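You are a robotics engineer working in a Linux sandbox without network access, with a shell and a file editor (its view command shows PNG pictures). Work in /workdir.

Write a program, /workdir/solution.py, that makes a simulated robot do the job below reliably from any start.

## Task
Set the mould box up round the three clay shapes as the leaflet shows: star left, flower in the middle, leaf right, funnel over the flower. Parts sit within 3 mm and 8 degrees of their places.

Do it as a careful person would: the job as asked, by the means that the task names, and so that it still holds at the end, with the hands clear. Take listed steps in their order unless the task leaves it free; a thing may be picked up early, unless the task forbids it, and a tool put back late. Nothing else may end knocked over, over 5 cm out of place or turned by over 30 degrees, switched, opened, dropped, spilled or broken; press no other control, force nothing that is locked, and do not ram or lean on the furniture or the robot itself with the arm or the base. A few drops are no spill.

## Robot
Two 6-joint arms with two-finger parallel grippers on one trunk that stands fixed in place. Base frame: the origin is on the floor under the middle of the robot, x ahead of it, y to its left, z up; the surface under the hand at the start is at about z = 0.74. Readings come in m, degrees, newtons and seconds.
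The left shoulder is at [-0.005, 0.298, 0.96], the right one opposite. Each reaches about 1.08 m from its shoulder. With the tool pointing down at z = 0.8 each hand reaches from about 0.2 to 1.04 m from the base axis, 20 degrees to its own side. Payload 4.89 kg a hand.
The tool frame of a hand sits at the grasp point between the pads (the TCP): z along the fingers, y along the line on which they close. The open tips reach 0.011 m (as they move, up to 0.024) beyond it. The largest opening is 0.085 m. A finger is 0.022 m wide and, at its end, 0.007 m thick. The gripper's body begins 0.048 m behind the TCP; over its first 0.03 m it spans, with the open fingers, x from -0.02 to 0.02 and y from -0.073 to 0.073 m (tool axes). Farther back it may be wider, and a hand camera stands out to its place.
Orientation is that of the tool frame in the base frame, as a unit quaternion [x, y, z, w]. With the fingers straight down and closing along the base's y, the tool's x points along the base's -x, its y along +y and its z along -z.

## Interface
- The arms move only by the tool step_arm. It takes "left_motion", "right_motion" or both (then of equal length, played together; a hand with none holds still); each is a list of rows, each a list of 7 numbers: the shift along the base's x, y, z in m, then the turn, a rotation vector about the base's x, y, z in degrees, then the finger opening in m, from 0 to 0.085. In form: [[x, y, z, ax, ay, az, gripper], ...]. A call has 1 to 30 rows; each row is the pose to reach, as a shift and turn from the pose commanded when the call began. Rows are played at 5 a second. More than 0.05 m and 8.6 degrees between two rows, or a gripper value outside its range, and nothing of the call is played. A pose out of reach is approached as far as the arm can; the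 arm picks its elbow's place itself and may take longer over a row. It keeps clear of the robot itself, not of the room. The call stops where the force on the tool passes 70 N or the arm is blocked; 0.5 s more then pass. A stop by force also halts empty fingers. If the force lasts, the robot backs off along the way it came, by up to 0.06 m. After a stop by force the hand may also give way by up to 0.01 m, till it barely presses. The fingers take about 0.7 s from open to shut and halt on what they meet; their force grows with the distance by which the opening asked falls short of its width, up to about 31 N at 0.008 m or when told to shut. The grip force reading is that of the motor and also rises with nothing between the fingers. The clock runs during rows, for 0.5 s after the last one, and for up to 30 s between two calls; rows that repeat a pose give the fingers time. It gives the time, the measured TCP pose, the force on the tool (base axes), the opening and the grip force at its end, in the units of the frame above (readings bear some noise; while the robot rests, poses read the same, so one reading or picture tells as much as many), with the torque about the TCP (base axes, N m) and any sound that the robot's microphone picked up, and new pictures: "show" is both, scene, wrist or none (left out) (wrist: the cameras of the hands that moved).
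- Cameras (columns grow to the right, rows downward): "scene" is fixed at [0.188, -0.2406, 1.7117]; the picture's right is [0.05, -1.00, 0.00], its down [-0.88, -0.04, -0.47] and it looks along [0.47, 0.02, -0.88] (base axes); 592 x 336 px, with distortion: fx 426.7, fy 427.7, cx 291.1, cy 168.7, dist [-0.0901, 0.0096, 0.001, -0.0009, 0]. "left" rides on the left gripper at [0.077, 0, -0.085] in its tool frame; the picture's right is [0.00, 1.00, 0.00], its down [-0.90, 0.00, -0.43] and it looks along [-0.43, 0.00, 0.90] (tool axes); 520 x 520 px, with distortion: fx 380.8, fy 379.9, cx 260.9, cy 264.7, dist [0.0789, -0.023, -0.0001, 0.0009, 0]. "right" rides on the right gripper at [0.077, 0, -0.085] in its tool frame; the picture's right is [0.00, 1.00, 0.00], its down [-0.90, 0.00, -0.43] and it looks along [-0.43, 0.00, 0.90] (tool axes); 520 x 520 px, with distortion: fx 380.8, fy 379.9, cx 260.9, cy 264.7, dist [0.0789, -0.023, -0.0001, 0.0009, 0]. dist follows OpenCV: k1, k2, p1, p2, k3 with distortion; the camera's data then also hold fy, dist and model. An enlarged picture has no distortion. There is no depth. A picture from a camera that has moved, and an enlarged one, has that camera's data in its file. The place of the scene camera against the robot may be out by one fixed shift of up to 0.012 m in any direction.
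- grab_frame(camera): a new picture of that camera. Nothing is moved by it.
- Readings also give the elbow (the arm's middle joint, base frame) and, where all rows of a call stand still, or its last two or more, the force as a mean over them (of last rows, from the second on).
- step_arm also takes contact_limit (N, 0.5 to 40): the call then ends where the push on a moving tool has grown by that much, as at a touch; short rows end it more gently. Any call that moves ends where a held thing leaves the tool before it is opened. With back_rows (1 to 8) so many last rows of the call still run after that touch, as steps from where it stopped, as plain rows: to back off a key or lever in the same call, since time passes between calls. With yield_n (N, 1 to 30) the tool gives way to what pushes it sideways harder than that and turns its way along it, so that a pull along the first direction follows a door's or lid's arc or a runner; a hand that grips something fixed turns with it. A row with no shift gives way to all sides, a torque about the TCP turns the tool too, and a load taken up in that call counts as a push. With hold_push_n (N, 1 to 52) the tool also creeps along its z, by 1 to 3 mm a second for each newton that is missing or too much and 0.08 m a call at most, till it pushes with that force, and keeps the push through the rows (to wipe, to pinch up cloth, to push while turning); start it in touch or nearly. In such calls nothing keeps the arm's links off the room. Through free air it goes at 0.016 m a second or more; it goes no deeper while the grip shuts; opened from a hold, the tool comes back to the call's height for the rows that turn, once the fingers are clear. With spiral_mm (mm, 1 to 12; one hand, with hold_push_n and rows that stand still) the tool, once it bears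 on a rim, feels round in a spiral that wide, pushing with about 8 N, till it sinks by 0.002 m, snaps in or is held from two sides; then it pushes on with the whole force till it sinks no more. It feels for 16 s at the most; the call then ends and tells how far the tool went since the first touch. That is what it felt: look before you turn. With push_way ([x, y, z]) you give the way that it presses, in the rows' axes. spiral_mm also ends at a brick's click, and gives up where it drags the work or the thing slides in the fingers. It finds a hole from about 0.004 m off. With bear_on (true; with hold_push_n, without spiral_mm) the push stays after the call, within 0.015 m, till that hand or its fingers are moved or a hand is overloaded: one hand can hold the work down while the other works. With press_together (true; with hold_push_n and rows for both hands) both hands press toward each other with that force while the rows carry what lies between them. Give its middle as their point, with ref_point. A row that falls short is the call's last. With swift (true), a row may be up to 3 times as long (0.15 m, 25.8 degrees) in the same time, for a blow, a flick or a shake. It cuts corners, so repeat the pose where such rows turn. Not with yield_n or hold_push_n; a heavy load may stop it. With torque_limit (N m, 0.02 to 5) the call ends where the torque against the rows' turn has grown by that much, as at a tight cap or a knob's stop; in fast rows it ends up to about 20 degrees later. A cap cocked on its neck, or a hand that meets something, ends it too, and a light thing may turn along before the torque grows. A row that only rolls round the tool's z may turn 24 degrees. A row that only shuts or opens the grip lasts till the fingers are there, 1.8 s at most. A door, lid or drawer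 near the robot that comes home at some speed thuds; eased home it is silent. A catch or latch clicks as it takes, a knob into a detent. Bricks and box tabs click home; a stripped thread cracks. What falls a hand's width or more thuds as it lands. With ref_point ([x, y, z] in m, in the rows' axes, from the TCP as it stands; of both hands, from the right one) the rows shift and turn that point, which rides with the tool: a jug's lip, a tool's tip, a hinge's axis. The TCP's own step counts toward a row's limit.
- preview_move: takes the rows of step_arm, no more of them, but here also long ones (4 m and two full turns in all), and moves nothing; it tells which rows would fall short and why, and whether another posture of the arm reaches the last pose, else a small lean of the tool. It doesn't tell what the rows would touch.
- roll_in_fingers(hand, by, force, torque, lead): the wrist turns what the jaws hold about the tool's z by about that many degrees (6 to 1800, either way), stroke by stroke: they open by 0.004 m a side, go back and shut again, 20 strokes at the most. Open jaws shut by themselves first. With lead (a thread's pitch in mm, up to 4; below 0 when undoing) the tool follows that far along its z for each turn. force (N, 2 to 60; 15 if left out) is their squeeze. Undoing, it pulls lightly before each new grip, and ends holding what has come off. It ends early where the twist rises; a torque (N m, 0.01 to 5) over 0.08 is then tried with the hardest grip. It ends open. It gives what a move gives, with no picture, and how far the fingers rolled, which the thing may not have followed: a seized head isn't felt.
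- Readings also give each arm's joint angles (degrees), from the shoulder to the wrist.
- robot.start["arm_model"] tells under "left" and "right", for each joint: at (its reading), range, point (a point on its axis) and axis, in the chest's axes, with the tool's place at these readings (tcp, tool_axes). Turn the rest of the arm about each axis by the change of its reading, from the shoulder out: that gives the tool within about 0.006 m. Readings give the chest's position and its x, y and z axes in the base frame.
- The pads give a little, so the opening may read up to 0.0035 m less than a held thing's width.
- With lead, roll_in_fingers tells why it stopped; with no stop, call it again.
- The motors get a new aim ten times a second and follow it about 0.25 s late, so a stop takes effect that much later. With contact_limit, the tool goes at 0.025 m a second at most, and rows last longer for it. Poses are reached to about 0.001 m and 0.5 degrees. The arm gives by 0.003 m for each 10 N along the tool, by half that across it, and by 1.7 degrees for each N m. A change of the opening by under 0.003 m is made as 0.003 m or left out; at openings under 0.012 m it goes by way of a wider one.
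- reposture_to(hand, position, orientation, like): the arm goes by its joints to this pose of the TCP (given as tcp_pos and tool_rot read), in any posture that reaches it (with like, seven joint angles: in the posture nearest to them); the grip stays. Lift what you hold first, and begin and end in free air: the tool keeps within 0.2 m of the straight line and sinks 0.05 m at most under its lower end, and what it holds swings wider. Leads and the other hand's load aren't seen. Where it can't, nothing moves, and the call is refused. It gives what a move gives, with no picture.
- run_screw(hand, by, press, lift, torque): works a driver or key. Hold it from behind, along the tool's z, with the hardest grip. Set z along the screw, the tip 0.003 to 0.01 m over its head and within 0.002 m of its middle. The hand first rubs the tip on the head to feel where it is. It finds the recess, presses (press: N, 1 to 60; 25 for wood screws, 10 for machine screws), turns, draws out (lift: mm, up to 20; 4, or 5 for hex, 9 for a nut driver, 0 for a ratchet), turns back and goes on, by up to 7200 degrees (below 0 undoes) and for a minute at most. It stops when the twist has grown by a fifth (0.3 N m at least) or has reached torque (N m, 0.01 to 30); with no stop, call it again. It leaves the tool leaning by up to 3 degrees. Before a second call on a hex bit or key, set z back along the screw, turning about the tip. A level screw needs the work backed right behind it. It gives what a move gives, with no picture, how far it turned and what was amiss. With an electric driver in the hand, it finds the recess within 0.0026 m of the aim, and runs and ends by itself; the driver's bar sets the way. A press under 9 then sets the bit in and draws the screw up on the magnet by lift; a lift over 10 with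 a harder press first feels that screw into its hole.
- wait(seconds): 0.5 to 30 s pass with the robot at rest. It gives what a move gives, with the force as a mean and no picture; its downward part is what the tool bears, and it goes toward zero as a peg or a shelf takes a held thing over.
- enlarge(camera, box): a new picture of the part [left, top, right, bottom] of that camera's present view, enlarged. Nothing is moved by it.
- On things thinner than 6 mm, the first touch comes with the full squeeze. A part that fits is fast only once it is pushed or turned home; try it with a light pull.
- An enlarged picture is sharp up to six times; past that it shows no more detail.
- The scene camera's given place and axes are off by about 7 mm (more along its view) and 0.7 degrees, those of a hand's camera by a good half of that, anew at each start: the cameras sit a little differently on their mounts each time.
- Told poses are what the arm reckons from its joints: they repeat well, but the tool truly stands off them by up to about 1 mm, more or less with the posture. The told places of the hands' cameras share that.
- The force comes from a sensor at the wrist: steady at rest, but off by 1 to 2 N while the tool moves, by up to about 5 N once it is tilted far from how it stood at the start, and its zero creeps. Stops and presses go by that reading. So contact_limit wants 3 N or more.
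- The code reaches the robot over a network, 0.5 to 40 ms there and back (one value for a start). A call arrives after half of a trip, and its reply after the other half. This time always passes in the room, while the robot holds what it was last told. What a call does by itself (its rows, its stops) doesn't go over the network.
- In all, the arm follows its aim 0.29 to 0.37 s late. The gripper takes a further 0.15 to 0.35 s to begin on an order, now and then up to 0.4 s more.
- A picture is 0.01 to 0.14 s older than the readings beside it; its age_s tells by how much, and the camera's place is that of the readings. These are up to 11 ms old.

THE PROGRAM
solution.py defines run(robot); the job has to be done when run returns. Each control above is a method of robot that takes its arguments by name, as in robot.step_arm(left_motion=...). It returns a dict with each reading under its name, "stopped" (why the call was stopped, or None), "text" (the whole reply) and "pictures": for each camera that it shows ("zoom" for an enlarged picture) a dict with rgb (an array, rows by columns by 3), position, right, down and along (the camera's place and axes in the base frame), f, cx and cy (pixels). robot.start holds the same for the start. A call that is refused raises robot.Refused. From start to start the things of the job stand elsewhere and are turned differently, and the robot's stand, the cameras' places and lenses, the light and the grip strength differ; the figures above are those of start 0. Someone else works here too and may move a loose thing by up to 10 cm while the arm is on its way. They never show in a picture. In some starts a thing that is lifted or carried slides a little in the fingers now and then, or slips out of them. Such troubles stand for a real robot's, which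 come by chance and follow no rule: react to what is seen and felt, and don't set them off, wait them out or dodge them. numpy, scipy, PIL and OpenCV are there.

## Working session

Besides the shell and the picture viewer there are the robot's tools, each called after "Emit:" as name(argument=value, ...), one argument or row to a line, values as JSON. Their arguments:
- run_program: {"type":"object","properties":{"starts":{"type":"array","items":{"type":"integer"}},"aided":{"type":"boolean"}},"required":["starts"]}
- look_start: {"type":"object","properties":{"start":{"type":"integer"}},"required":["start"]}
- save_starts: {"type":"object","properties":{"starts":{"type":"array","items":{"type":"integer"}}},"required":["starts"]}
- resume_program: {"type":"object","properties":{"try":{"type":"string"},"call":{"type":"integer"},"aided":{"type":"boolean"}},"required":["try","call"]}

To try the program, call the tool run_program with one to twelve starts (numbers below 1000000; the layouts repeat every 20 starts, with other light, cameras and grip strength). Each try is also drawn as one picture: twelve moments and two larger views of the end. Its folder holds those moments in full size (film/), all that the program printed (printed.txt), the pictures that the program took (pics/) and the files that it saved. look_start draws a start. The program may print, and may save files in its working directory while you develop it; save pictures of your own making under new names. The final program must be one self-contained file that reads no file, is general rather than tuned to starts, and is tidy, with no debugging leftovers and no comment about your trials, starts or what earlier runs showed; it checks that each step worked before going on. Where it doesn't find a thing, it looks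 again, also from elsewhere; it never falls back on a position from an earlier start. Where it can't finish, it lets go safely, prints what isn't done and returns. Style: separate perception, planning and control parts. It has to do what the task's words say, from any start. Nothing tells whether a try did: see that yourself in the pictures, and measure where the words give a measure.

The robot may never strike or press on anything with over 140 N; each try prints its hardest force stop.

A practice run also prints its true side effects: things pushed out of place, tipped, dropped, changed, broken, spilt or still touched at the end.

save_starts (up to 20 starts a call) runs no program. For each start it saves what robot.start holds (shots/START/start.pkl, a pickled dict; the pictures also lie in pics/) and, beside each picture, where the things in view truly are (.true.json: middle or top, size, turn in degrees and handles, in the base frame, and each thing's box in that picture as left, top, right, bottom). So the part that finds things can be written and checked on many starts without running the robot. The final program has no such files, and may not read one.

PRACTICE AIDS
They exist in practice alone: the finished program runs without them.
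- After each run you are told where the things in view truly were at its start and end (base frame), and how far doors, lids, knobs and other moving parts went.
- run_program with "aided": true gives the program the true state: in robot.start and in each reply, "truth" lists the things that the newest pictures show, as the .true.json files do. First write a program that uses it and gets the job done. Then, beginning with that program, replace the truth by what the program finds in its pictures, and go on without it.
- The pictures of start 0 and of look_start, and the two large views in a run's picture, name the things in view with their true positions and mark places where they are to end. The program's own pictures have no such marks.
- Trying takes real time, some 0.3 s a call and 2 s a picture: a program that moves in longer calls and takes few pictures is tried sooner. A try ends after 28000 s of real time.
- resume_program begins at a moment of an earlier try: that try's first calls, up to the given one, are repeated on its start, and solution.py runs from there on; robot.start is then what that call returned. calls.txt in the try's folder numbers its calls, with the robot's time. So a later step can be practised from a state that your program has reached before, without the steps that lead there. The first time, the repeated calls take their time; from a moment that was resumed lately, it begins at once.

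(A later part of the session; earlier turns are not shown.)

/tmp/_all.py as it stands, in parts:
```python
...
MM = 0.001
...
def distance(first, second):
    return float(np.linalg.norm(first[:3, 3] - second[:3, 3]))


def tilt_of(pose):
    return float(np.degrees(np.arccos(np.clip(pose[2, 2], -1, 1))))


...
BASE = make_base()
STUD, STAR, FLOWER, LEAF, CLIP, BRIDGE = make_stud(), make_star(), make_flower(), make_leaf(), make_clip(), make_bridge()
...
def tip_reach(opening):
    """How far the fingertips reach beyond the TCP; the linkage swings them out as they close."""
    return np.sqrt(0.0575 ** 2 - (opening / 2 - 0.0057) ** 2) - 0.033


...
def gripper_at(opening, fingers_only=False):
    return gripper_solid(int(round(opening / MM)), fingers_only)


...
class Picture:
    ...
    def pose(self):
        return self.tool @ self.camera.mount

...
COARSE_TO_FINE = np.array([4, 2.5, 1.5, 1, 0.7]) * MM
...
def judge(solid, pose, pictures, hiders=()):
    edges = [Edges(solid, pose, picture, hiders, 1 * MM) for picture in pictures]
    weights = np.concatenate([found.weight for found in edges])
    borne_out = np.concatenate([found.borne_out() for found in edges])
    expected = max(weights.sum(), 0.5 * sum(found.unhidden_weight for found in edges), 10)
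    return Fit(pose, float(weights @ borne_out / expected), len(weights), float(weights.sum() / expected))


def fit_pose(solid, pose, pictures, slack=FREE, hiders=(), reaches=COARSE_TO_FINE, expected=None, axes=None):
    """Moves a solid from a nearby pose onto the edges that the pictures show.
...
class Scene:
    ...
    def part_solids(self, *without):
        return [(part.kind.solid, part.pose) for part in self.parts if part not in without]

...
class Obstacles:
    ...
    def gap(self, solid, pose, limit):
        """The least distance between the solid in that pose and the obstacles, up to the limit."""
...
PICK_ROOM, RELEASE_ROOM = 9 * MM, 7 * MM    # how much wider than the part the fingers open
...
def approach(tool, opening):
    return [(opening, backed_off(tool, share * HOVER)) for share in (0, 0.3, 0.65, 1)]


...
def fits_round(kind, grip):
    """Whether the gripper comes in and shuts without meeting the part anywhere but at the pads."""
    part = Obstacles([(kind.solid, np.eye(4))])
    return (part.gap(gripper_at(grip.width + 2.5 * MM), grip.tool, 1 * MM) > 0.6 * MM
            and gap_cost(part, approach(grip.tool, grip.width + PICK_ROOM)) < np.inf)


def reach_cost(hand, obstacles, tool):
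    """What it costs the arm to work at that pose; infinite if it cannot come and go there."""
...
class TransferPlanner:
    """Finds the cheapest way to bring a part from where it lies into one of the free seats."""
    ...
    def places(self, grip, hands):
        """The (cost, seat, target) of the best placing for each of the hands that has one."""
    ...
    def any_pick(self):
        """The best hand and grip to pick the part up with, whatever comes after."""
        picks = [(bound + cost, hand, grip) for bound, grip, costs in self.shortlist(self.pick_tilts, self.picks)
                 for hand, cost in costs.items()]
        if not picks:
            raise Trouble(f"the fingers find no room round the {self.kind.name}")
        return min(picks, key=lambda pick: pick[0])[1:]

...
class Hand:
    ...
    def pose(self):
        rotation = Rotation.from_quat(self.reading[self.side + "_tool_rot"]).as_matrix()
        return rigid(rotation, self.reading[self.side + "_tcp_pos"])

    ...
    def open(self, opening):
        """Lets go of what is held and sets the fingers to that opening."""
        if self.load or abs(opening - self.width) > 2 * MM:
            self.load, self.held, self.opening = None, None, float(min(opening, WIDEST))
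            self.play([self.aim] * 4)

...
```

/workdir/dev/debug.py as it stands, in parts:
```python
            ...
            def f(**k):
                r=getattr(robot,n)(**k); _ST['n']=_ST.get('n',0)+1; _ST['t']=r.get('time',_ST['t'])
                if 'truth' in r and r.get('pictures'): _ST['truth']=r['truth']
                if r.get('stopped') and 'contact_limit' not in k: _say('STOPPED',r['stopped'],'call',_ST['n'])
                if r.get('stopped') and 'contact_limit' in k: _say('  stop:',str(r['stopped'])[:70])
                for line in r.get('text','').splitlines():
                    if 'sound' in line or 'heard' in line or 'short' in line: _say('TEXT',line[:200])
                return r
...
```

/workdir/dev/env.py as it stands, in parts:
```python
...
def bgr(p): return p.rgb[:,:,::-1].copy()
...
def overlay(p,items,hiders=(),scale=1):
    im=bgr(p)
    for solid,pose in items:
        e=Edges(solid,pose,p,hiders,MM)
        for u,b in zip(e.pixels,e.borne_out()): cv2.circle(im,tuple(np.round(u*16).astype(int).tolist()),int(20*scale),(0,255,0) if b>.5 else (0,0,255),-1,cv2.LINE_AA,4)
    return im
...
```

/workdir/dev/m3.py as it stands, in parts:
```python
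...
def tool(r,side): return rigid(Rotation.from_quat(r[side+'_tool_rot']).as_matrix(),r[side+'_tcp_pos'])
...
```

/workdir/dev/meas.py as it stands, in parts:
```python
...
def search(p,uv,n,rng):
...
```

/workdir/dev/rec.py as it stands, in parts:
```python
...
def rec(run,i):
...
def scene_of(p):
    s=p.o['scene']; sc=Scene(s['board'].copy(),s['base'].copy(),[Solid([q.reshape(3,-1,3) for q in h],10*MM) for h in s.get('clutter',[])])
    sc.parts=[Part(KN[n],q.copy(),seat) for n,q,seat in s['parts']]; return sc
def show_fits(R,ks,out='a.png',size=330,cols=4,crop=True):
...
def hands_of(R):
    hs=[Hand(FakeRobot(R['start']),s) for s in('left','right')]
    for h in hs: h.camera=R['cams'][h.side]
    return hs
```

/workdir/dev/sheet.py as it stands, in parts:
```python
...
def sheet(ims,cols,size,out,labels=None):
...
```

```bash
cd /workdir/dev && cat > v3.py <<'E'
from rec import *
R=rec('012',16)
P=R['P']
sheet([bgr(P[k]) for k in (21,22,23,14)],2,500,'a.png',['21','22','23','14'])
for t in P[21].o['truth']: print(t)
E
python3 v3.py | cut -c1-250
```

```text
{'name': 'cream clay star', 'centre': [0.563, -0.23, 0.765], 'size': [0.03, 0.035, 0.023], 'yaw': -90.0, 'tilt': 0, 'foot_top_z': [0.754, 0.777]}
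{'name': 'brown clay flower', 'centre': [0.573, -0.382, 0.763], 'size': [0.033, 0.03, 0.023], 'yaw': -5.0, 'tilt': 0, 'foot_top_z': [0.752, 0.775]}
{'name': 'grey clay leaf', 'centre': [0.492, -0.212, 0.752], 'size': [0.025, 0.042, 0.023], 'yaw': 104.0, 'tilt': 89, 'foot_top_z': [0.736, 0.768]}
{'name': 'pink key stud', 'centre': [0.483, 0.063, 0.746], 'size': [0.013, 0.013, 0.024], 'yaw': -80.0, 'tilt': 93, 'foot_top_z': [0.738, 0.754]}
{'name': 'long blue wall', 'centre': [0.583, 0.19, 0.781], 'size': [0.142, 0.006, 0.052], 'yaw': -90.0, 'tilt': 0, 'foot_top_z': [0.755, 0.807]}
{'name': 'long blue wall', 'centre': [0.693, 0.19, 0.781], 'size': [0.142, 0.006, 0.052], 'yaw': -90.0, 'tilt': 0, 'foot_top_z': [0.755, 0.807]}
{'name': 'short blue wall', 'centre': [0.748, 0.19, 0.781], 'size': [0.074, 0.006, 0.052], 'yaw': -90.0, 'tilt': 0, 'foot_top_z': [0.755, 0.807]}
{'name': 'short blue wall', 'centre': [0.638, 0.19, 0.781], 'size': [0.074, 0.006, 0.052], 'yaw': -90.0, 'tilt': 0, 'foot_top_z': [0.755, 0.807]}
{'name': 'orange corner clip', 'centre': [0.635, -0.182, 0.761], 'size': [0.033, 0.033, 0.018], 'yaw': 78.0, 'tilt': 0, 'foot_top_z': [0.752, 0.77]}
{'name': 'orange corner clip', 'centre': [0.674, -0.245, 0.761], 'size': [0.033, 0.033, 0.018], 'yaw': -109.0, 'tilt': 0, 'foot_top_z': [0.752, 0.77]}
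{'name': 'orange corner clip', 'centre': [0.635, 0.101, 0.761], 'size': [0.033, 0.033, 0.018], 'yaw': 11.0, 'tilt': 0, 'foot_top_z': [0.752, 0.77]}
{'name': 'orange corner clip', 'centre': [0.798, -0.213, 0.761], 'size': [0.033, 0.033, 0.018], 'yaw': -25.0, 'tilt': 0, 'foot_top_z': [0.752, 0.77]}
{'name': 'white funnel bridge', 'centre': [0.755, -0.319, 0.773], 'size': [0.046, 0.102, 0.042], 'yaw': 177.0, 'tilt': 0, 'foot_top_z': [0.752, 0.794]}
{'name': 'mould parts board', 'centre': [0.668, -0.03, 0.753], 'size': [0.76, 0.3, 0.026], 'yaw': -90.0, 'tilt': 0, 'foot_top_z': [0.74, 0.766]}
{'name': 'black mould base', 'centre': [0.678, -0.03, 0.763], 'size': [0.19, 0.134, 0.022], 'yaw': -90.0, 'tilt': 0, 'foot_top_z': [0.752, 0.774]}
{'name': 'yellow t-shirt', 'centre': [0.667, -0.525, 0.775], 'corners': [[0.559, -0.457, 0.744], [0.639, -0.625, 0.746], [0.769, -0.588, 0.747], [0.706, -0.44, 0.75]], 'top_z': 0.868, 'own_corners': [[0.587, -0.52, 0.742], [0.662, -0.502, 0.741], [0.
```

View /workdir/dev/a.png

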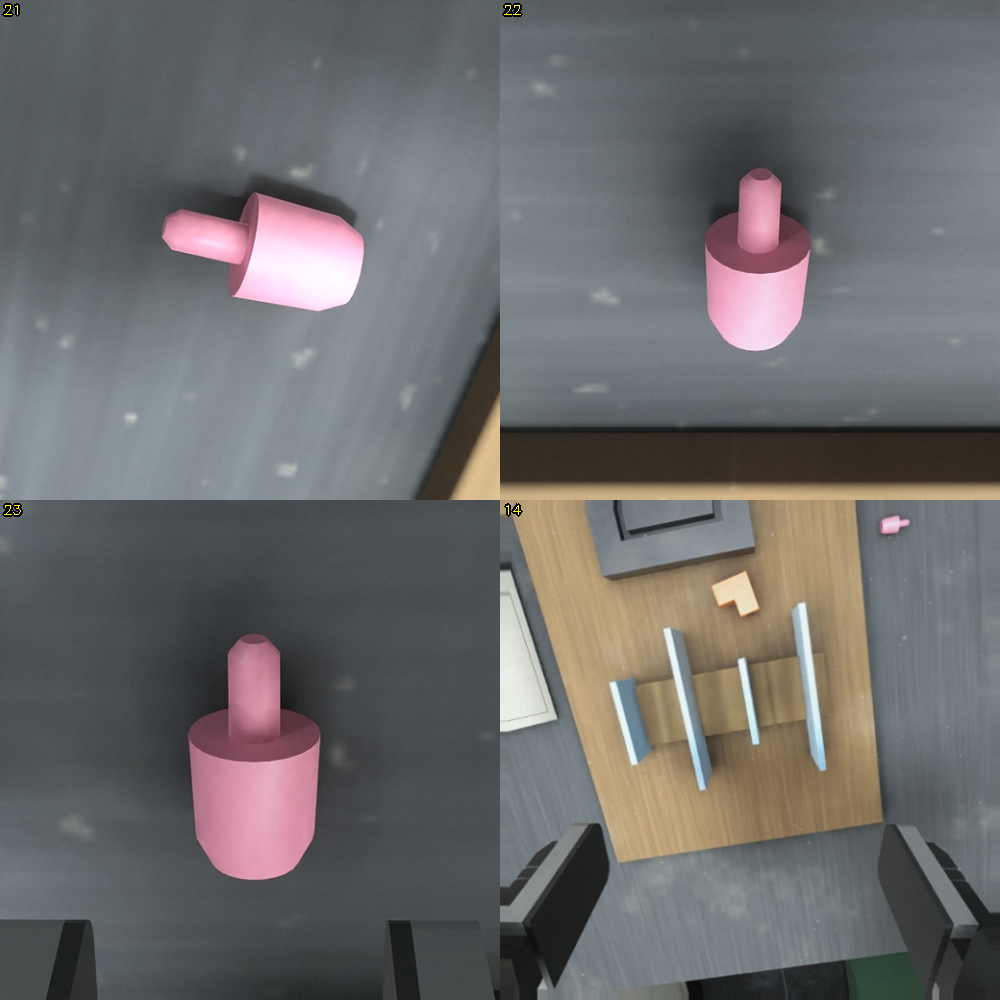

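```bash
cd /workdir/dev && cat p1.py; cat > p3.py <<'E'
from rec import *
R=rec('012',16); P=R['P']; sc=scene_of(P[23]); hs=hands_of(R)
part=[p for p in sc.parts if p.kind is STUD][0]; print(part.pose)
t=time.time(); pl=TransferPlanner(sc,part,hs); print('init',time.time()-t,len(pl.grips))
b=pl.grip_costs+pl.pick_tilts+pl.place_tilts
print('finite',np.isfinite(pl.pick_tilts).sum(),np.isfinite(pl.place_tilts).sum(),np.isfinite(b).sum())
for k in np.argsort(b)[:40]:
    g=pl.grips[k]; tool=part.pose@g.tool
    if not np.isfinite(b[k]): break
    gaps=[round(pl.round_pick.gap(gripper_at(o),tt,.01)*1e3,1) for o,tt in approach(tool,g.width+PICK_ROOM)]
    print(round(b[k],1),round(g.cost,2),round(180-tilt_of(tool)),round(180-tilt_of(g.tool)),(g.tool[:3,3]*1e3).round(1),gaps,fits_round(STUD,g),[round(reach_cost(h,pl.round_pick,tool),1) for h in hs],{h.side:round(v[0],1) for h,v in pl.places(g,hs).items()})
h,g=pl.any_pick(); print(g.tool, g.cost, tip_reach(g.width))
E
python3 p3.py
```

```text
from rec import *
def desc(r,part): return r and f"cost {r.cost:.1f} {r.picker.side[0]}{'>'+r.placer.side[0] if r.meeting is not None else ''} w{r.pick_grip.width*1e3:.0f}/{r.place_grip.width*1e3:.0f} gc{r.pick_grip.cost:.1f}/{r.place_grip.cost:.1f} tilt {180-tilt_of(part.pose@r.pick_grip.tool):.0f}/{180-tilt_of(r.target@r.place_grip.tool):.0f}"
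if __name__=='__main__':
  for i in map(int,sys.argv[2:]):
    R=rec(sys.argv[1],i); sc=scene_of(R['P'][-1]); H=hands_of(R); sc.move_base(sc.base); print('== start',i)
    for step in LEAFLET_STEPS:
        for part in [p for p in sc.parts if p.kind in step and p.seat is None and (p.kind in SHAPES or not os.environ.get("SH"))]:
            t=time.time(); r=TransferPlanner(sc,part,H).cheapest(); t=time.time()-t
            if r is None or r.cost>2.6 or t>3 or i==5: print(f'{part.kind.name:10s} t{tilt_of(part.pose):3.0f} {t:4.1f}s',desc(r,part))
            part.seat=r.seat if r else sc.free_seats(part.kind)[0]; part.pose=sc.base@part.kind.places[part.seat]
[[ 0.051  0.044  0.998  0.481]
 [ 0.982 -0.184 -0.042  0.062]
 [ 0.182  0.982 -0.053  0.747]
 [ 0.     0.     0.     1.   ]]
init 5.692086219787598 34560
finite 420 1452 0
[[ 0.     0.966 -0.259  0.006]
 [ 0.    -0.259 -0.966  0.023]
 [-1.    -0.    -0.     0.005]
 [ 0.     0.     0.     1.   ]] 0.0025 0.024495738972553437
```

```bash
cd /workdir && grep -n "TROUBLE" runs/012_start2/log.txt runs/012_start0/log.txt | cut -c1-200; n=$(grep -n "TROUBLE" runs/012_start2/log.txt | head -1 | cut -d: -f1); awk -v n=$n 'NR>n-75 && NR<=n' runs/012_start2/log.txt | grep -n "" | sed -n '1,75p' | cut -d: -f2- | cut -c1-150
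```

```text
runs/012_start2/log.txt:407:[967s cpu114] TROUBLE in advance/mount/insert the clip does not go into its place
runs/012_start0/log.txt:324:[727s cpu106] TROUBLE in advance/mount/insert the clip does not go into its place
runs/012_start0/log.txt:464:[975s cpu113] TROUBLE in advance/mount/insert/measure_load the clip does not lie in the fingers as it was taken
runs/012_start0/log.txt:552:[1159s cpu120] TROUBLE in advance/mount/take the bridge is no longer where it was
[898s cpu113]    fit 195 long wall pics [139] sup 0.79/1.00 n113 d [-0.1 -0.1  0. ] [ 0. -0. -0.]
[902s cpu113]   creep  err [-0.77 -0.25 -1.01] 0.26 F [ 1.3 -1.2  2. ] call 406
[904s cpu113]   stop: stopped in row 4 (right hand): the force on the tool changed by as muc
[904s cpu113]   creep TOUCH err [-0.67 -0.45 13.49] 0.22 F [ 0.9 -0.2  1.1] call 407
[908s cpu113]   creep  err [0.33 0.05 0.29] 0.22 F [0.6 1.3 0.2] call 409
[908s cpu113]    fit 196 clip pics [140] sup 0.68/1.00 n197 d [-0.  -0.1 -0.1] [-0.   0.1 -0.3]
[908s cpu113]    fit 197 clip pics [140] sup 0.66/1.00 n191 d [-0.6 -0.5 -3.8] [-0.3  0.2 -2.1]
[908s cpu113]    fit 198 base pics [141] sup 0.90/1.00 n172 d [-0.2  3.1  0.1] [-0.  -0.  -0.7]
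[908s cpu113]    fit 199 short wall pics [141] sup 0.58/0.67 n49 d [-0.  -0.1  0. ] [-0.1 -0.  -0. ]
[908s cpu113]    fit 200 long wall pics [141] sup 0.99/1.00 n52 d [-0. -0.  0.] [ 0.  -0.   0.1]
[911s cpu113]   stop: stopped in row 5 (right hand): the force on the tool changed by as muc
[911s cpu113]   creep TOUCH err [ 0.07 -0.66  2.68] 0.19 F [0.8 0.4 1.6] call 412
[913s cpu113]   stop: stopped in row 4 (right hand): the force on the tool changed by as muc
[913s cpu113]   creep TOUCH err [ 0.07 -0.76 17.08] 0.09 F [1.  0.6 1.6] call 413
[917s cpu113]   creep  err [ 0.17 -0.26 -0.52] 0.09 F [ 1.1  0.8 -0.1] call 415
[917s cpu113]    fit 201 clip pics [142] sup 0.66/1.00 n198 d [0.  0.  0.2] [-0.2 -0.1  0.2]
[917s cpu113]    fit 202 clip pics [142] sup 0.61/1.00 n200 d [-0.1 -0.3  2.3] [-0.3  0.6 -1.7]
[917s cpu113]    fit 203 base pics [143] sup 0.86/0.97 n150 d [ 0.1  0.3 -0.1] [-0.  -0.   0.1]
[917s cpu113]    fit 204 short wall pics [143] sup 0.07/0.34 n28 d [ 0.   0.6 -0. ] [ 1.  -0.   0.2]
[917s cpu113]    fit 205 long wall pics [143] sup 1.00/1.00 n50 d [-0.1 -0.   0. ] [ 0.  -0.1  0.1]
[920s cpu113]   stop: stopped in row 4 (right hand): the force on the tool changed by as muc
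[920s cpu113]   creep TOUCH err [0.38 0.25 3.25] 0.22 F [1.  0.8 1.7] call 418
[922s cpu113]   stop: stopped in row 4 (right hand): the force on the tool changed by as muc
[922s cpu113]   creep TOUCH err [ 0.28  0.25 17.55] 0.22 F [0.7 0.5 2.1] call 419
[926s cpu113]   creep  err [-0.38  0.16  0.15] 0.26 F [0.7 1.5 0. ] call 421
[926s cpu113]    fit 206 clip pics [144] sup 0.65/1.00 n198 d [-0.  -0.1  0.1] [ 0.  -0.1  0.1]
[926s cpu113]    fit 207 clip pics [144] sup 0.61/1.00 n204 d [-0.1 -0.4  3.7] [-0.2  0.8 -1.8]
[926s cpu113]    fit 208 base pics [145] sup 0.82/1.00 n192 d [-0.2 -0.3  0.1] [ 0.  -0.  -0.1]
[926s cpu113]    fit 209 short wall pics [145] sup 0.05/0.34 n28 d [ 0.   0.5 -0. ] [ 1.3 -0.   0.2]
[926s cpu113]    fit 210 long wall pics [145] sup 0.99/1.00 n52 d [-0.2 -0.   0. ] [ 0.  -0.3  0.1]
[929s cpu113]   stop: stopped in row 5 (right hand): the force on the tool changed by as muc
[929s cpu113]   creep TOUCH err [ 0.57 -0.36  3.57] 0.38 F [0.6 0.9 1.2] call 424
[930s cpu113]   stop: stopped in row 4 (right hand): the force on the tool changed by as muc
[930s cpu113]   creep TOUCH err [ 0.57 -0.36 17.97] 0.30 F [1.  1.  1.7] call 425
[935s cpu113]   creep  err [-0.37  0.22  0.17] 0.44 F [ 0.3  1.1 -0.4] call 427
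[935s cpu114]    fit 211 clip pics [146] sup 0.66/1.00 n198 d [0.  0.  0.1] [ 0.1  0.  -0.1]
[935s cpu114]    fit 212 clip pics [146] sup 0.62/1.00 n194 d [-0.5 -0.3 -1.1] [-0.1  0.3 -2.1]
[935s cpu114]    fit 213 base pics [147] sup 0.88/1.00 n151 d [ 0.2  0.2 -0.1] [-0. -0.  0.]
[935s cpu114]    fit 214 short wall pics [147] sup 0.06/0.34 n28 d [ 0.   0.6 -0. ] [ 0.4 -0.   0.1]
[935s cpu114]    fit 215 long wall pics [147] sup 1.00/1.00 n52 d [-0.5  0.   0. ] [-0.  -0.7  0.1]
[938s cpu114]   stop: stopped in row 5 (right hand): the force on the tool changed by as muc
[938s cpu114]   creep TOUCH err [ 0.34 -0.12  3.29] 0.46 F [0.3 1.1 0.7] call 430
[939s cpu114]   stop: stopped in row 4 (right hand): the force on the tool changed by as muc
[939s cpu114]   creep TOUCH err [ 0.24 -0.12 17.69] 0.46 F [1.  0.7 2.2] call 431
[943s cpu114]   creep  err [ 0.02  0.1  -0.11] 0.37 F [0.1 1.6 0.1] call 433
[943s cpu114]    fit 216 clip pics [148] sup 0.66/1.00 n198 d [-0.  -0.1  0. ] [-0.2 -0.1  0.1]
[943s cpu114]    fit 217 clip pics [148] sup 0.63/1.00 n203 d [-0.1 -0.4  3.3] [-0.4  0.5 -1.8]
[943s cpu114]    fit 218 base pics [149] sup 0.82/1.00 n177 d [ 0.2 -0.   0. ] [-0. -0.  0.]
[943s cpu114]    fit 219 short wall pics [149] sup 0.06/0.36 n30 d [ 0.   0.7 -0. ] [ 0.3 -0.   0. ]
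[943s cpu114]    fit 220 long wall pics [149] sup 0.99/1.00 n52 d [-0.7  0.   0. ] [-0.  -0.9  0.1]
[946s cpu114]   stop: stopped in row 5 (right hand): the force on the tool changed by as muc
[946s cpu114]   creep TOUCH err [ 0.14 -0.39  3.45] 0.47 F [1.3 1.2 0.9] call 436
[948s cpu114]   stop: stopped in row 4 (right hand): the force on the tool changed by as muc
[948s cpu114]   creep TOUCH err [ 0.24 -0.29 17.95] 0.52 F [0.9 0.5 1.5] call 437
[952s cpu114]   creep  err [ 0.07 -0.99  0.35] 0.30 F [1.4 0.7 0.5] call 439
[952s cpu114]    fit 221 clip pics [150] sup 0.68/1.00 n198 d [ 0.1 -0.   0.3] [ 0.1  0.1 -0. ]
[952s cpu114]    fit 222 clip pics [150] sup 0.62/1.00 n194 d [-0.6 -0.4 -1.6] [-0.2  0.2 -2.1]
[952s cpu114]    fit 223 base pics [151] sup 0.81/1.00 n178 d [ 0.1 -0.1  0.2] [-0. -0.  0.]
[952s cpu114]    fit 224 short wall pics [151] sup 0.07/0.34 n28 d [ 0.   0.6 -0. ] [ 1.2 -0.   0.2]
[952s cpu114]    fit 225 long wall pics [151] sup 1.00/1.00 n50 d [-0.7  0.   0. ] [-0.  -0.8  0.1]
[955s cpu114]   stop: stopped in row 5 (right hand): the force on the tool changed by as muc
[955s cpu114]   creep TOUCH err [-0.12  0.52  3.05] 0.34 F [0.1 0.3 1.3] call 442
[957s cpu114]   stop: stopped in row 4 (right hand): the force on the tool changed by as muc
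[957s cpu114]   creep TOUCH err [-0.12  0.32 17.35] 0.41 F [ 0.8 -0.1  0.9] call 443
[961s cpu114]   creep  err [ 0.32 -0.54  0.25] 0.37 F [1.1 0.5 0.4] call 445
[961s cpu114]    fit 226 clip pics [152] sup 0.68/1.00 n198 d [-0.  -0.   0.2] [ 0.1 -0.   0. ]
[961s cpu114]    fit 227 clip pics [152] sup 0.62/1.00 n194 d [-0.6 -0.4 -1.8] [-0.3  0.1 -2. ]
[961s cpu114]    fit 228 base pics [153] sup 0.87/1.00 n177 d [-0.2 -0.  -0.1] [-0. -0. -0.]
[961s cpu114]    fit 229 short wall pics [153] sup 0.61/0.61 n45 d [-0.  -0.1  0. ] [-0.4  0.   0.1]
[961s cpu114]    fit 230 long wall pics [153] sup 1.00/1.00 n50 d [-0.3  0.   0. ] [ 0.  -0.4  0.2]
[963s cpu114]   stop: stopped in row 4 (right hand): the force on the tool changed by as muc
[963s cpu114]   creep TOUCH err [-0.82 -0.94  4.78] 0.05 F [1.7 1.3 0.6] call 448
[965s cpu114]   stop: stopped in row 5 (right hand): the force on the tool changed by as muc
[965s cpu114]   creep TOUCH err [-0.72 -0.84 19.18] 0.14 F [1.2 0.9 1.4] call 449
[967s cpu114] TROUBLE in advance/mount/insert the clip does not go into its place
```

```bash
cd /workdir && n=$(grep -n "TROUBLE" runs/012_start2/log.txt | head -1 | cut -d: -f1); awk -v n=$n 'NR>n-105 && NR<=n-74' runs/012_start2/log.txt | cut -c1-170; cd dev; cat > v3.py <<'E'
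from rec import *
R=rec('012',2)
P=R['P']
ims,lab=show_fits(R,[k for k,f in enumerate(R['fits']) if f[0]=='clip' and f[1][0] in (133,134,136,138,140)],crop=False)
ims+= [bgr(P[k]) for k in (135,137,139,141)]; lab+=['135','137','139','141']
sheet(ims,4,380,'a.png',lab)
E
python3 v3.py
```

```text
[841s cpu111]    fit 176 short wall pics [128] sup 0.79/1.00 n112 d [-0.1  0.2 -0. ] [ 0.5 -0.   0. ]
[846s cpu111]   creep  err [ 0.45  0.35 -0.19] 0.19 F [-0.6  1.2 -0.9] call 378
[846s cpu111]    fit 177 clip pics [129] sup 0.96/1.00 n219 d [ 0.   0.1 -0.1] [ 0.1  0.1 -0.1]
[846s cpu111]    fit 178 clip pics [129] sup 0.98/1.00 n232 d [ 0.1 -0.   0. ] [ 2.   0.3 -0.6]
[846s cpu111]    fit 179 base pics [130] sup 0.55/1.00 n334 d [ 0.1 -0.   0. ] [ 0.   0.  -0.1]
[846s cpu111]    fit 180 long wall pics [130] sup 0.95/1.00 n104 d [-0.1 -0.1  0. ] [0.  0.1 0.1]
[846s cpu111]    fit 181 short wall pics [130] sup 0.54/0.70 n74 d [ 0.1  0.2 -0. ] [0.7 0.  0.1]
[849s cpu111]   creep  err [-0.37  0.09  0.12] 0.11 F [-0.2  1.1 -0.7] call 381
[853s cpu111]   creep  err [0.03 0.19 0.42] 0.24 F [-1.3  1.3  2.5] call 382
[858s cpu111] done insert call 384
[858s cpu111]    fit 182 base pics [131] sup 0.66/1.00 n399 d [-0.   0.1 -0.1] [ 0.  -0.   0.1]
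[858s cpu111]    fit 183 clip pics [132] sup 0.94/1.00 n274 d [-0.1 -0.3  0.3] [ 0.5  0.2 -0.2]
[858s cpu111] done mount call 386
[870s cpu112]    fit 184 clip pics [133, 134] sup 0.95/1.00 n548 d [-0.1 -0.6  0.1] [-0.6  0.3 -0.1]
[870s cpu112] measured right clip [801.9 -78.9 761.2] [792.4 -83.9 752.2] t0.7 y-17.6
[870s cpu112] PLAN clip cost 0.3 right->right w 18/18 gripcost 0.2 tilt 1/0 seat 3 tcp [21.5  0.  29.4]
[877s cpu112]    fit 185 clip pics [135] sup 0.94/1.00 n274 d [-0.2 -0.1  0.1] [ 0.2  0.1 -0.1]
[880s cpu112]   creep  err [0.09 0.3  0.45] 0.35 F [-1.   1.3  0. ] call 395
[883s cpu112]   creep  err [0.07 0.26 0.45] 0.46 F [-1.6  0.9  0.8] call 396
[886s cpu112]  shut 18.2 vs 17.6
[893s cpu112]    fit 186 clip pics [136] sup 0.47/1.00 n240 d [ 0.6  2.8 -0.4] [ 0.6  0.6 -0.4]
[893s cpu112]    fit 187 clip pics [136] sup 0.50/1.00 n236 d [-0.1  2.7 -1.3] [10.5  1.6 -2.5]
[893s cpu112]    fit 188 base pics [137] sup 0.88/1.00 n419 d [ 0.   0.1 -0.1] [ 0.   0.  -0.1]
[893s cpu112]    fit 189 short wall pics [137] sup 0.80/1.00 n110 d [-0.2  0.2 -0. ] [-0.   0.  -0.3]
[893s cpu112]    fit 190 long wall pics [137] sup 0.97/1.00 n97 d [ 0. -0. -0.] [-0.  -0.1  0.1]
[898s cpu112]   creep  err [ 0.43 -0.67  0.39] 0.04 F [-1.7 -0.1  6.2] call 403
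[898s cpu112]    fit 191 clip pics [138] sup 0.46/1.00 n252 d [0.  0.5 0.1] [-0.3  0.   2.6]
[898s cpu112]    fit 192 clip pics [138] sup 0.72/1.00 n198 d [-0.3 -1.5 -0.6] [-23.3  -0.8   2.3]
[898s cpu113]    fit 193 base pics [139] sup 0.89/1.00 n347 d [ 0.1  0.  -0.1] [-0.   0.   0.1]
[898s cpu113]    fit 194 short wall pics [139] sup 0.23/0.83 n92 d [ 0.  -0.4  0. ] [0.8 0.  0. ]
[898s cpu113]    fit 195 long wall pics [139] sup 0.79/1.00 n113 d [-0.1 -0.1  0. ] [ 0. -0. -0.]
```

View /workdir/dev/a.png

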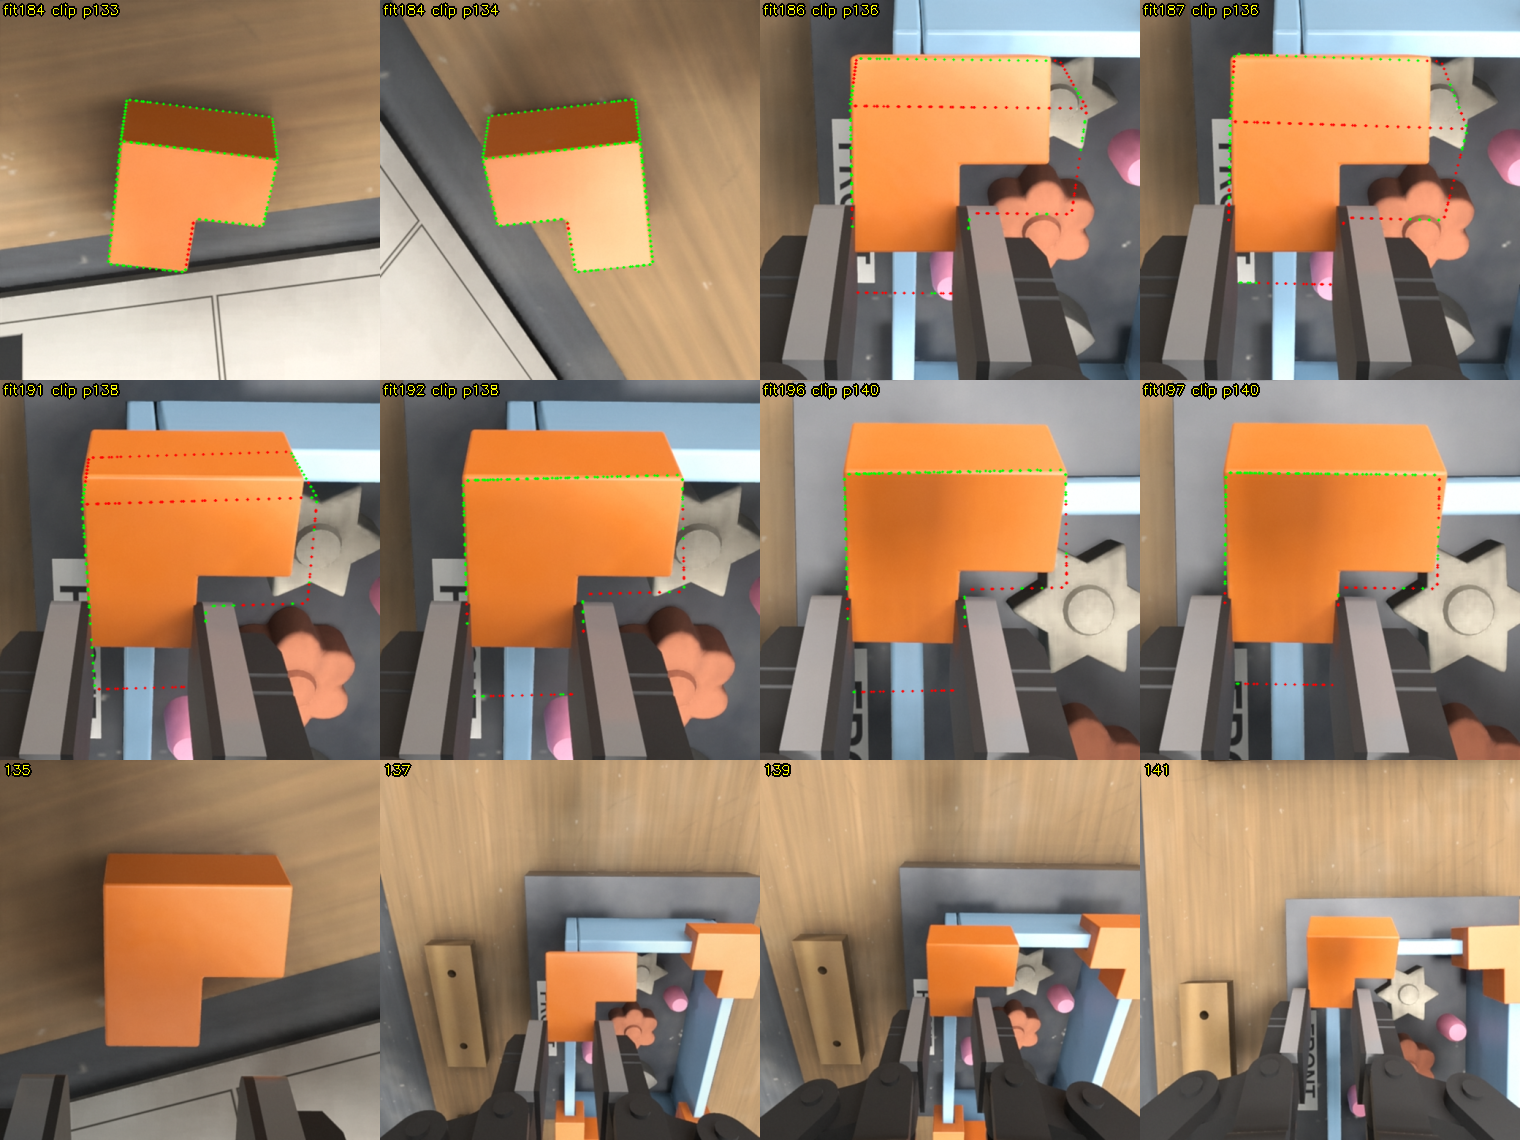

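```bash
cd /workdir/dev && cat > b1.py <<'E'
from rec import *
# base refits in measure_seat / confirm: tight vs wide vs offsets
for run,i in [('012',k) for k in map(int,sys.argv[1:])]:
    R=rec(run,i); out=[]; n=0; sups=[]
    for k,(name,pics,p0,p1) in enumerate(R['fits']):
        if name!='base' or len(pics)!=1: continue
        p=R['P'][pics[0]]; sc=scene_of(p); n+=1
        if p.o['load']:
            q=min([q for q in sc.parts if q.kind.name==p.o['load'] and q.seat is None],key=lambda q:distance(q.pose,p.tool@p.o['held'])); q.pose=p.tool@p.o['held']
        H=sc.part_solids(); tight=np.r_[1*MM,1*MM,.3*MM,np.radians([.03,.03,1])]; wide=np.r_[5*MM,5*MM,.3*MM,np.radians([.03,.03,3])]
        a=fit_pose(BASE,p0,[p],tight,H,COARSE_TO_FINE[2:]); b=judge(BASE,p1,[p],H); sups.append(a.support)
        if distance(a.pose,b.pose)>.5*MM or distance(p0,p1)>1*MM:
            t=[t for t in p.o['truth'] if 'mould base' in t['name']]
            print(i,k,pics,p.o['where'].split('/')[-1],p.o['load'],f'tight {a.support:.2f}',((a.pose-p0)[:2,3]*1e3).round(1),f'run {b.support:.2f}',((p1-p0)[:2,3]*1e3).round(1),'p0',(p0[:2,3]*1e3).round(1),'truth',t and t[0]['centre'][:2])
        p._blurred={}
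    print('==',i,n,'sup pct',np.percentile(sups,[0,10,50,90]).round(2))
E
(python3 b1.py 0 2 4 6 > o1.txt &  python3 b1.py 11 12 13 15 > o2.txt; wait); cat o1.txt o2.txt
```

```text
0 79 [57] measure_seat leaf tight 0.95 [0.8 0.3] run 0.95 [0.8 0.3] p0 [ 678.3 -130.7] truth [0.678, -0.131]
0 132 [100] measure_seat short wall tight 0.73 [0.3 0.1] run 0.73 [1.3 0.2] p0 [ 678.2 -130.7] truth [0.678, -0.13]
0 137 [102] measure_seat short wall tight 0.63 [0.2 0.3] run 0.60 [-1.   0.5] p0 [ 679.5 -130.6] truth [0.678, -0.13]
0 146 [109] measure_seat clip tight 0.67 [-0.1 -0.4] run 0.74 [-0.1  3. ] p0 [ 678.5 -130.2] truth [0.678, -0.13]
0 224 [139] measure_seat clip tight 0.65 [-0.2  0.9] run 0.66 [-0.2  0.9] p0 [ 678.7 -130.8] truth [0.678, -0.13]
0 252 [157] measure_seat clip tight 0.34 [ 0.9 -0.6] run 0.70 [ 0.3 -0.5] p0 [ 678. -130.] truth [0.678, -0.13]
== 0 57 sup pct [0.34 0.67 0.82 0.97]
2 198 [141] measure_seat clip tight 0.49 [-0.4  1.9] run 0.90 [-0.2  3.1] p0 [678.8 -79.6] truth [0.678, -0.076]
2 286 [178] measure_seat bridge tight 0.60 [ 0.2 -0. ] run 0.60 [ 0.2 -0.6] p0 [678.3 -75.7] truth [0.678, -0.076]
== 2 51 sup pct [0.49 0.61 0.88 0.96]
== 4 45 sup pct [0.51 0.66 0.92 0.97]
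== 6 43 sup pct [0.66 0.73 0.89 0.97]
11 35 [25] measure_seat stud tight 0.98 [ 0.3 -1.1] run 0.98 [ 0.3 -1.2] p0 [628.1  20.1] truth [0.628, 0.02]
11 88 [59] confirm None tight 0.78 [0.  0.6] run 0.74 [ 0.  -1.5] p0 [628.3  19.8] truth [0.628, 0.02]
11 142 [92] measure_seat flower tight 0.94 [-0.1 -1.3] run 0.94 [-0.1 -1.3] p0 [628.   20.9] truth [0.628, 0.02]
11 181 [126] measure_seat short wall tight 0.95 [-0.1 -1.8] run 0.95 [-0.1 -1.8] p0 [627.9  20.3] truth [0.627, 0.02]
11 205 [139] measure_seat short wall tight 0.94 [0.4 1.5] run 0.94 [0.4 1.5] p0 [628.4  18.4] truth [0.628, 0.02]
11 219 [148] measure_seat clip tight 0.62 [-0.2 -0.9] run 0.71 [-0.2  2.2] p0 [628.6  19.8] truth [0.628, 0.02]
11 297 [178] measure_seat clip tight 0.66 [0.8 0.7] run 0.66 [0.8 0.7] p0 [628.2  19. ] truth [0.628, 0.02]
11 311 [187] measure_seat clip tight 0.69 [ 0.4 -1. ] run 0.69 [ 0.4 -1. ] p0 [628.8  19.8] truth [0.628, 0.02]
11 351 [213] measure_seat clip tight 0.67 [0.4 0.9] run 0.67 [0.4 0.9] p0 [627.9  19. ] truth [0.628, 0.02]
11 365 [222] measure_seat bridge tight 0.81 [ 0.3 -1.5] run 0.81 [ 0.3 -1.5] p0 [628.1  19.8] truth [0.628, 0.02]
== 11 60 sup pct [0.51 0.64 0.87 0.98]
12 101 [71] confirm None tight 0.94 [ 0.2 -0.7] run 0.95 [ 0.2 -1. ] p0 [678.9 -30.4] truth [0.678, -0.031]
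12 107 [77] measure_seat long wall tight 0.95 [-0.6  0.9] run 0.96 [-0.6  0.9] p0 [679.1 -31.4] truth [0.678, -0.031]
12 127 [95] measure_seat short wall tight 0.92 [ 0.8 -0.9] run 0.92 [ 0.8 -0.9] p0 [678.3 -30.7] truth [0.678, -0.031]
12 141 [104] measure_seat short wall tight 0.71 [-0.4  0.8] run 0.46 [0.2 0.8] p0 [679.3 -31.2] truth [0.678, -0.031]
12 155 [113] measure_seat clip tight 0.87 [-0.9  0.1] run 0.87 [-0.9  0.1] p0 [679.4 -30.4] truth [0.678, -0.031]
== 12 43 sup pct [0.46 0.69 0.87 0.97]
13 45 [36] measure_seat stud tight 0.97 [0.9 0.9] run 0.98 [0.9 1. ] p0 [678.2  20.1] truth [0.678, 0.02]
13 127 [81] confirm None tight 0.97 [ 0.3 -1. ] run 0.97 [ 0.3 -1. ] p0 [678.8  21.2] truth [0.678, 0.02]
13 161 [99] measure_seat star tight 0.82 [-1.2 -0.4] run 0.82 [-1.2 -0.4] p0 [679.4  20.2] truth [0.678, 0.02]
13 171 [108] measure_seat long wall tight 0.95 [0.9 0.6] run 0.95 [0.9 0.6] p0 [678.2  19.6] truth [0.678, 0.02]
13 252 [164] measure_seat clip tight 0.49 [-0.5  0.1] run 0.37 [0.6 1.8] p0 [679.2  20.3] truth [0.678, 0.02]
13 319 [198] measure_seat bridge tight 0.82 [0.3 1. ] run 0.82 [0.3 1. ] p0 [678.4  19.6] truth [0.678, 0.02]
== 13 45 sup pct [0.49 0.76 0.9  0.97]
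15 43 [35] measure_seat stud tight 0.96 [-0.8  0.7] run 0.96 [-0.8  0.7] p0 [778.9  19.3] truth [0.778, 0.02]
15 139 [88] measure_seat star tight 0.76 [-0.5 -0.7] run 0.83 [-0.4  1. ] p0 [778.6  19. ] truth [0.778, 0.02]
15 148 [95] measure_seat flower tight 0.93 [ 0.8 -0.4] run 0.93 [ 0.8 -0.4] p0 [778.   19.7] truth [0.778, 0.02]
15 170 [113] measure_seat long wall tight 0.96 [-0.6  0.1] run 0.96 [-0.6  0.3] p0 [778.7  18.8] truth [0.778, 0.019]
15 218 [149] measure_seat clip tight 0.56 [ 1.  -0.3] run 0.69 [1.1 2.7] p0 [777.8  19.7] truth [0.778, 0.02]
15 298 [181] measure_seat clip tight 0.71 [0.2 1.1] run 0.72 [0.2 1.1] p0 [778.5  18.3] truth [0.778, 0.02]
15 326 [199] measure_seat clip tight 0.75 [-1.   0.3] run 0.75 [-1.   0.3] p0 [778.9  19. ] truth [0.778, 0.02]
15 340 [208] measure_seat clip tight 0.76 [ 0.8 -0.8] run 0.76 [ 0.8 -0.9] p0 [777.8  19.4] truth [0.778, 0.02]
15 345 [210] measure_seat clip tight 0.79 [-0.2  0.8] run 0.79 [-0.2  0.8] p0 [778.7  18.5] truth [0.778, 0.02]
== 15 51 sup pct [0.56 0.62 0.8  0.96]
```

```bash
cd /workdir/dev && cat > b2.py <<'E'
import re,collections,glob,numpy as np
S=collections.defaultdict(list)
for f in sorted(glob.glob('/workdir/runs/01[12]_start*/log.txt')):
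    L=[l for l in open(f) if '   fit ' in l]
    for a,b in zip(L,L[1:]):
        m=[re.search(r'fit \d+ (.*?) pics \[(\d+)\] sup ([\d.]+)/([\d.]+) n(\d+) d \[(.*?)\] \[(.*?)\]',x) for x in (a,b)]
        if all(m) and m[0][1]==m[1][1] and m[0][2]==m[1][2] and m[0][1] not in('base','peg') and (m[0][1] not in('long wall','short wall') or 1):
            s=[float(x[3])/max(float(x[4]),.01) for x in m]; S[m[0][1]].append(s[0])
            if s[0]<.72 and 'wall' not in m[0][1] and not ('start2/' in f and m[0][1]=='clip'): print(f[14:25],m[0][1],m[0][2],np.round(s,2),'n',m[0][5],re.sub(' +',' ',m[1][6]+' | '+m[1][7]))
for k,v in S.items(): print(k,len(v),np.percentile(v,[0,5,25,50,90]).round(2))
E
python3 b2.py
```

```text
011_start5/ flower 79 [0.61 0.78] n 181 -0.1 0.9 -5.1 | 2. 0. -0.1
012_start0/ star 63 [0.67 0.89] n 167  0.2 -0.2 -4. | 0. 0. -0.2
012_start0/ clip 156 [0.7  0.78] n 120 -2.4 0.3 2.8 | -0.4 1.1 0.8
012_start0/ clip 162 [0.5 0.7] n 119 -1.6 0.6 5.6 | -1. -4.7 -0.8
012_start0/ clip 164 [0.43 0.63] n 151  3.9 -0. -1.5 | 0.1 -10.7 0. 
012_start0/ clip 166 [0.28 0.21] n 124 -0.3 -0.2 -1.3 | 0.8 15.4 0.9
012_start12 star 60 [0.6  0.81] n 169  1.1 0. -5.7 | -0. -0.2 0.1
012_start12 flower 67 [0.49 0.5 ] n 183 -0.3 -3.9 5.3 | 6.1 0.3 2.3
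012_start12 flower 69 [0.59 0.77] n 181  0.3 1.7 -5.2 | -2.9 -0. -1.3
012_start13 clip 161 [0.59 0.98] n 218  0.2 -0.2 -5.2 | 0. 10.2 0.1
012_start15 leaf 103 [0.71 0.71] n 145 -0.1 -0.1 1.5 | 3.2 0.4 0.5
012_start4/ bridge 155 [0.68 0.61] n 314 0.1 0.8 2.1 | 0.5 0.6 0.4
012_start4/ bridge 157 [0.66 0.6 ] n 316 0.1 1. 2.2 | -0.2 0.8 -0.1
stud 63 [0.89 0.9  0.92 0.94 0.97]
flower 25 [0.49 0.59 0.74 0.76 0.84]
leaf 30 [0.71 0.73 0.8  0.84 0.87]
star 27 [0.6  0.71 0.83 0.87 0.91]
long wall 113 [0.   0.92 0.98 0.99 1.  ]
short wall 46 [0.9  0.96 0.98 0.99 1.  ]
clip 130 [0.28 0.65 0.94 0.98 1.  ]
bridge 20 [0.66 0.68 0.74 0.8  0.86]
```

```bash
cd /workdir/dev && cat > b3.py <<'E'
from rec import *
ims=[];lab=[]
for i,k in ((0,146),(11,219),(15,218),(13,252)):
    R=rec('012',i); name,pics,p0,p1=R['fits'][k]; p=R['P'][pics[0]]; sc=scene_of(p)
    q=min([q for q in sc.parts if q.kind.name==p.o['load'] and q.seat is None],key=lambda q:distance(q.pose,p.tool@p.o['held'])); q.pose=p.tool@p.o['held']
    H=sc.part_solids()
    for pose in (p0,p1): ims.append(overlay(p,[(BASE,pose)],H,1.2)); lab.append(f'{i} {k}')
sheet(ims,4,480,'a.png',lab)
E
python3 b3.py
```

```text
(no output)
```

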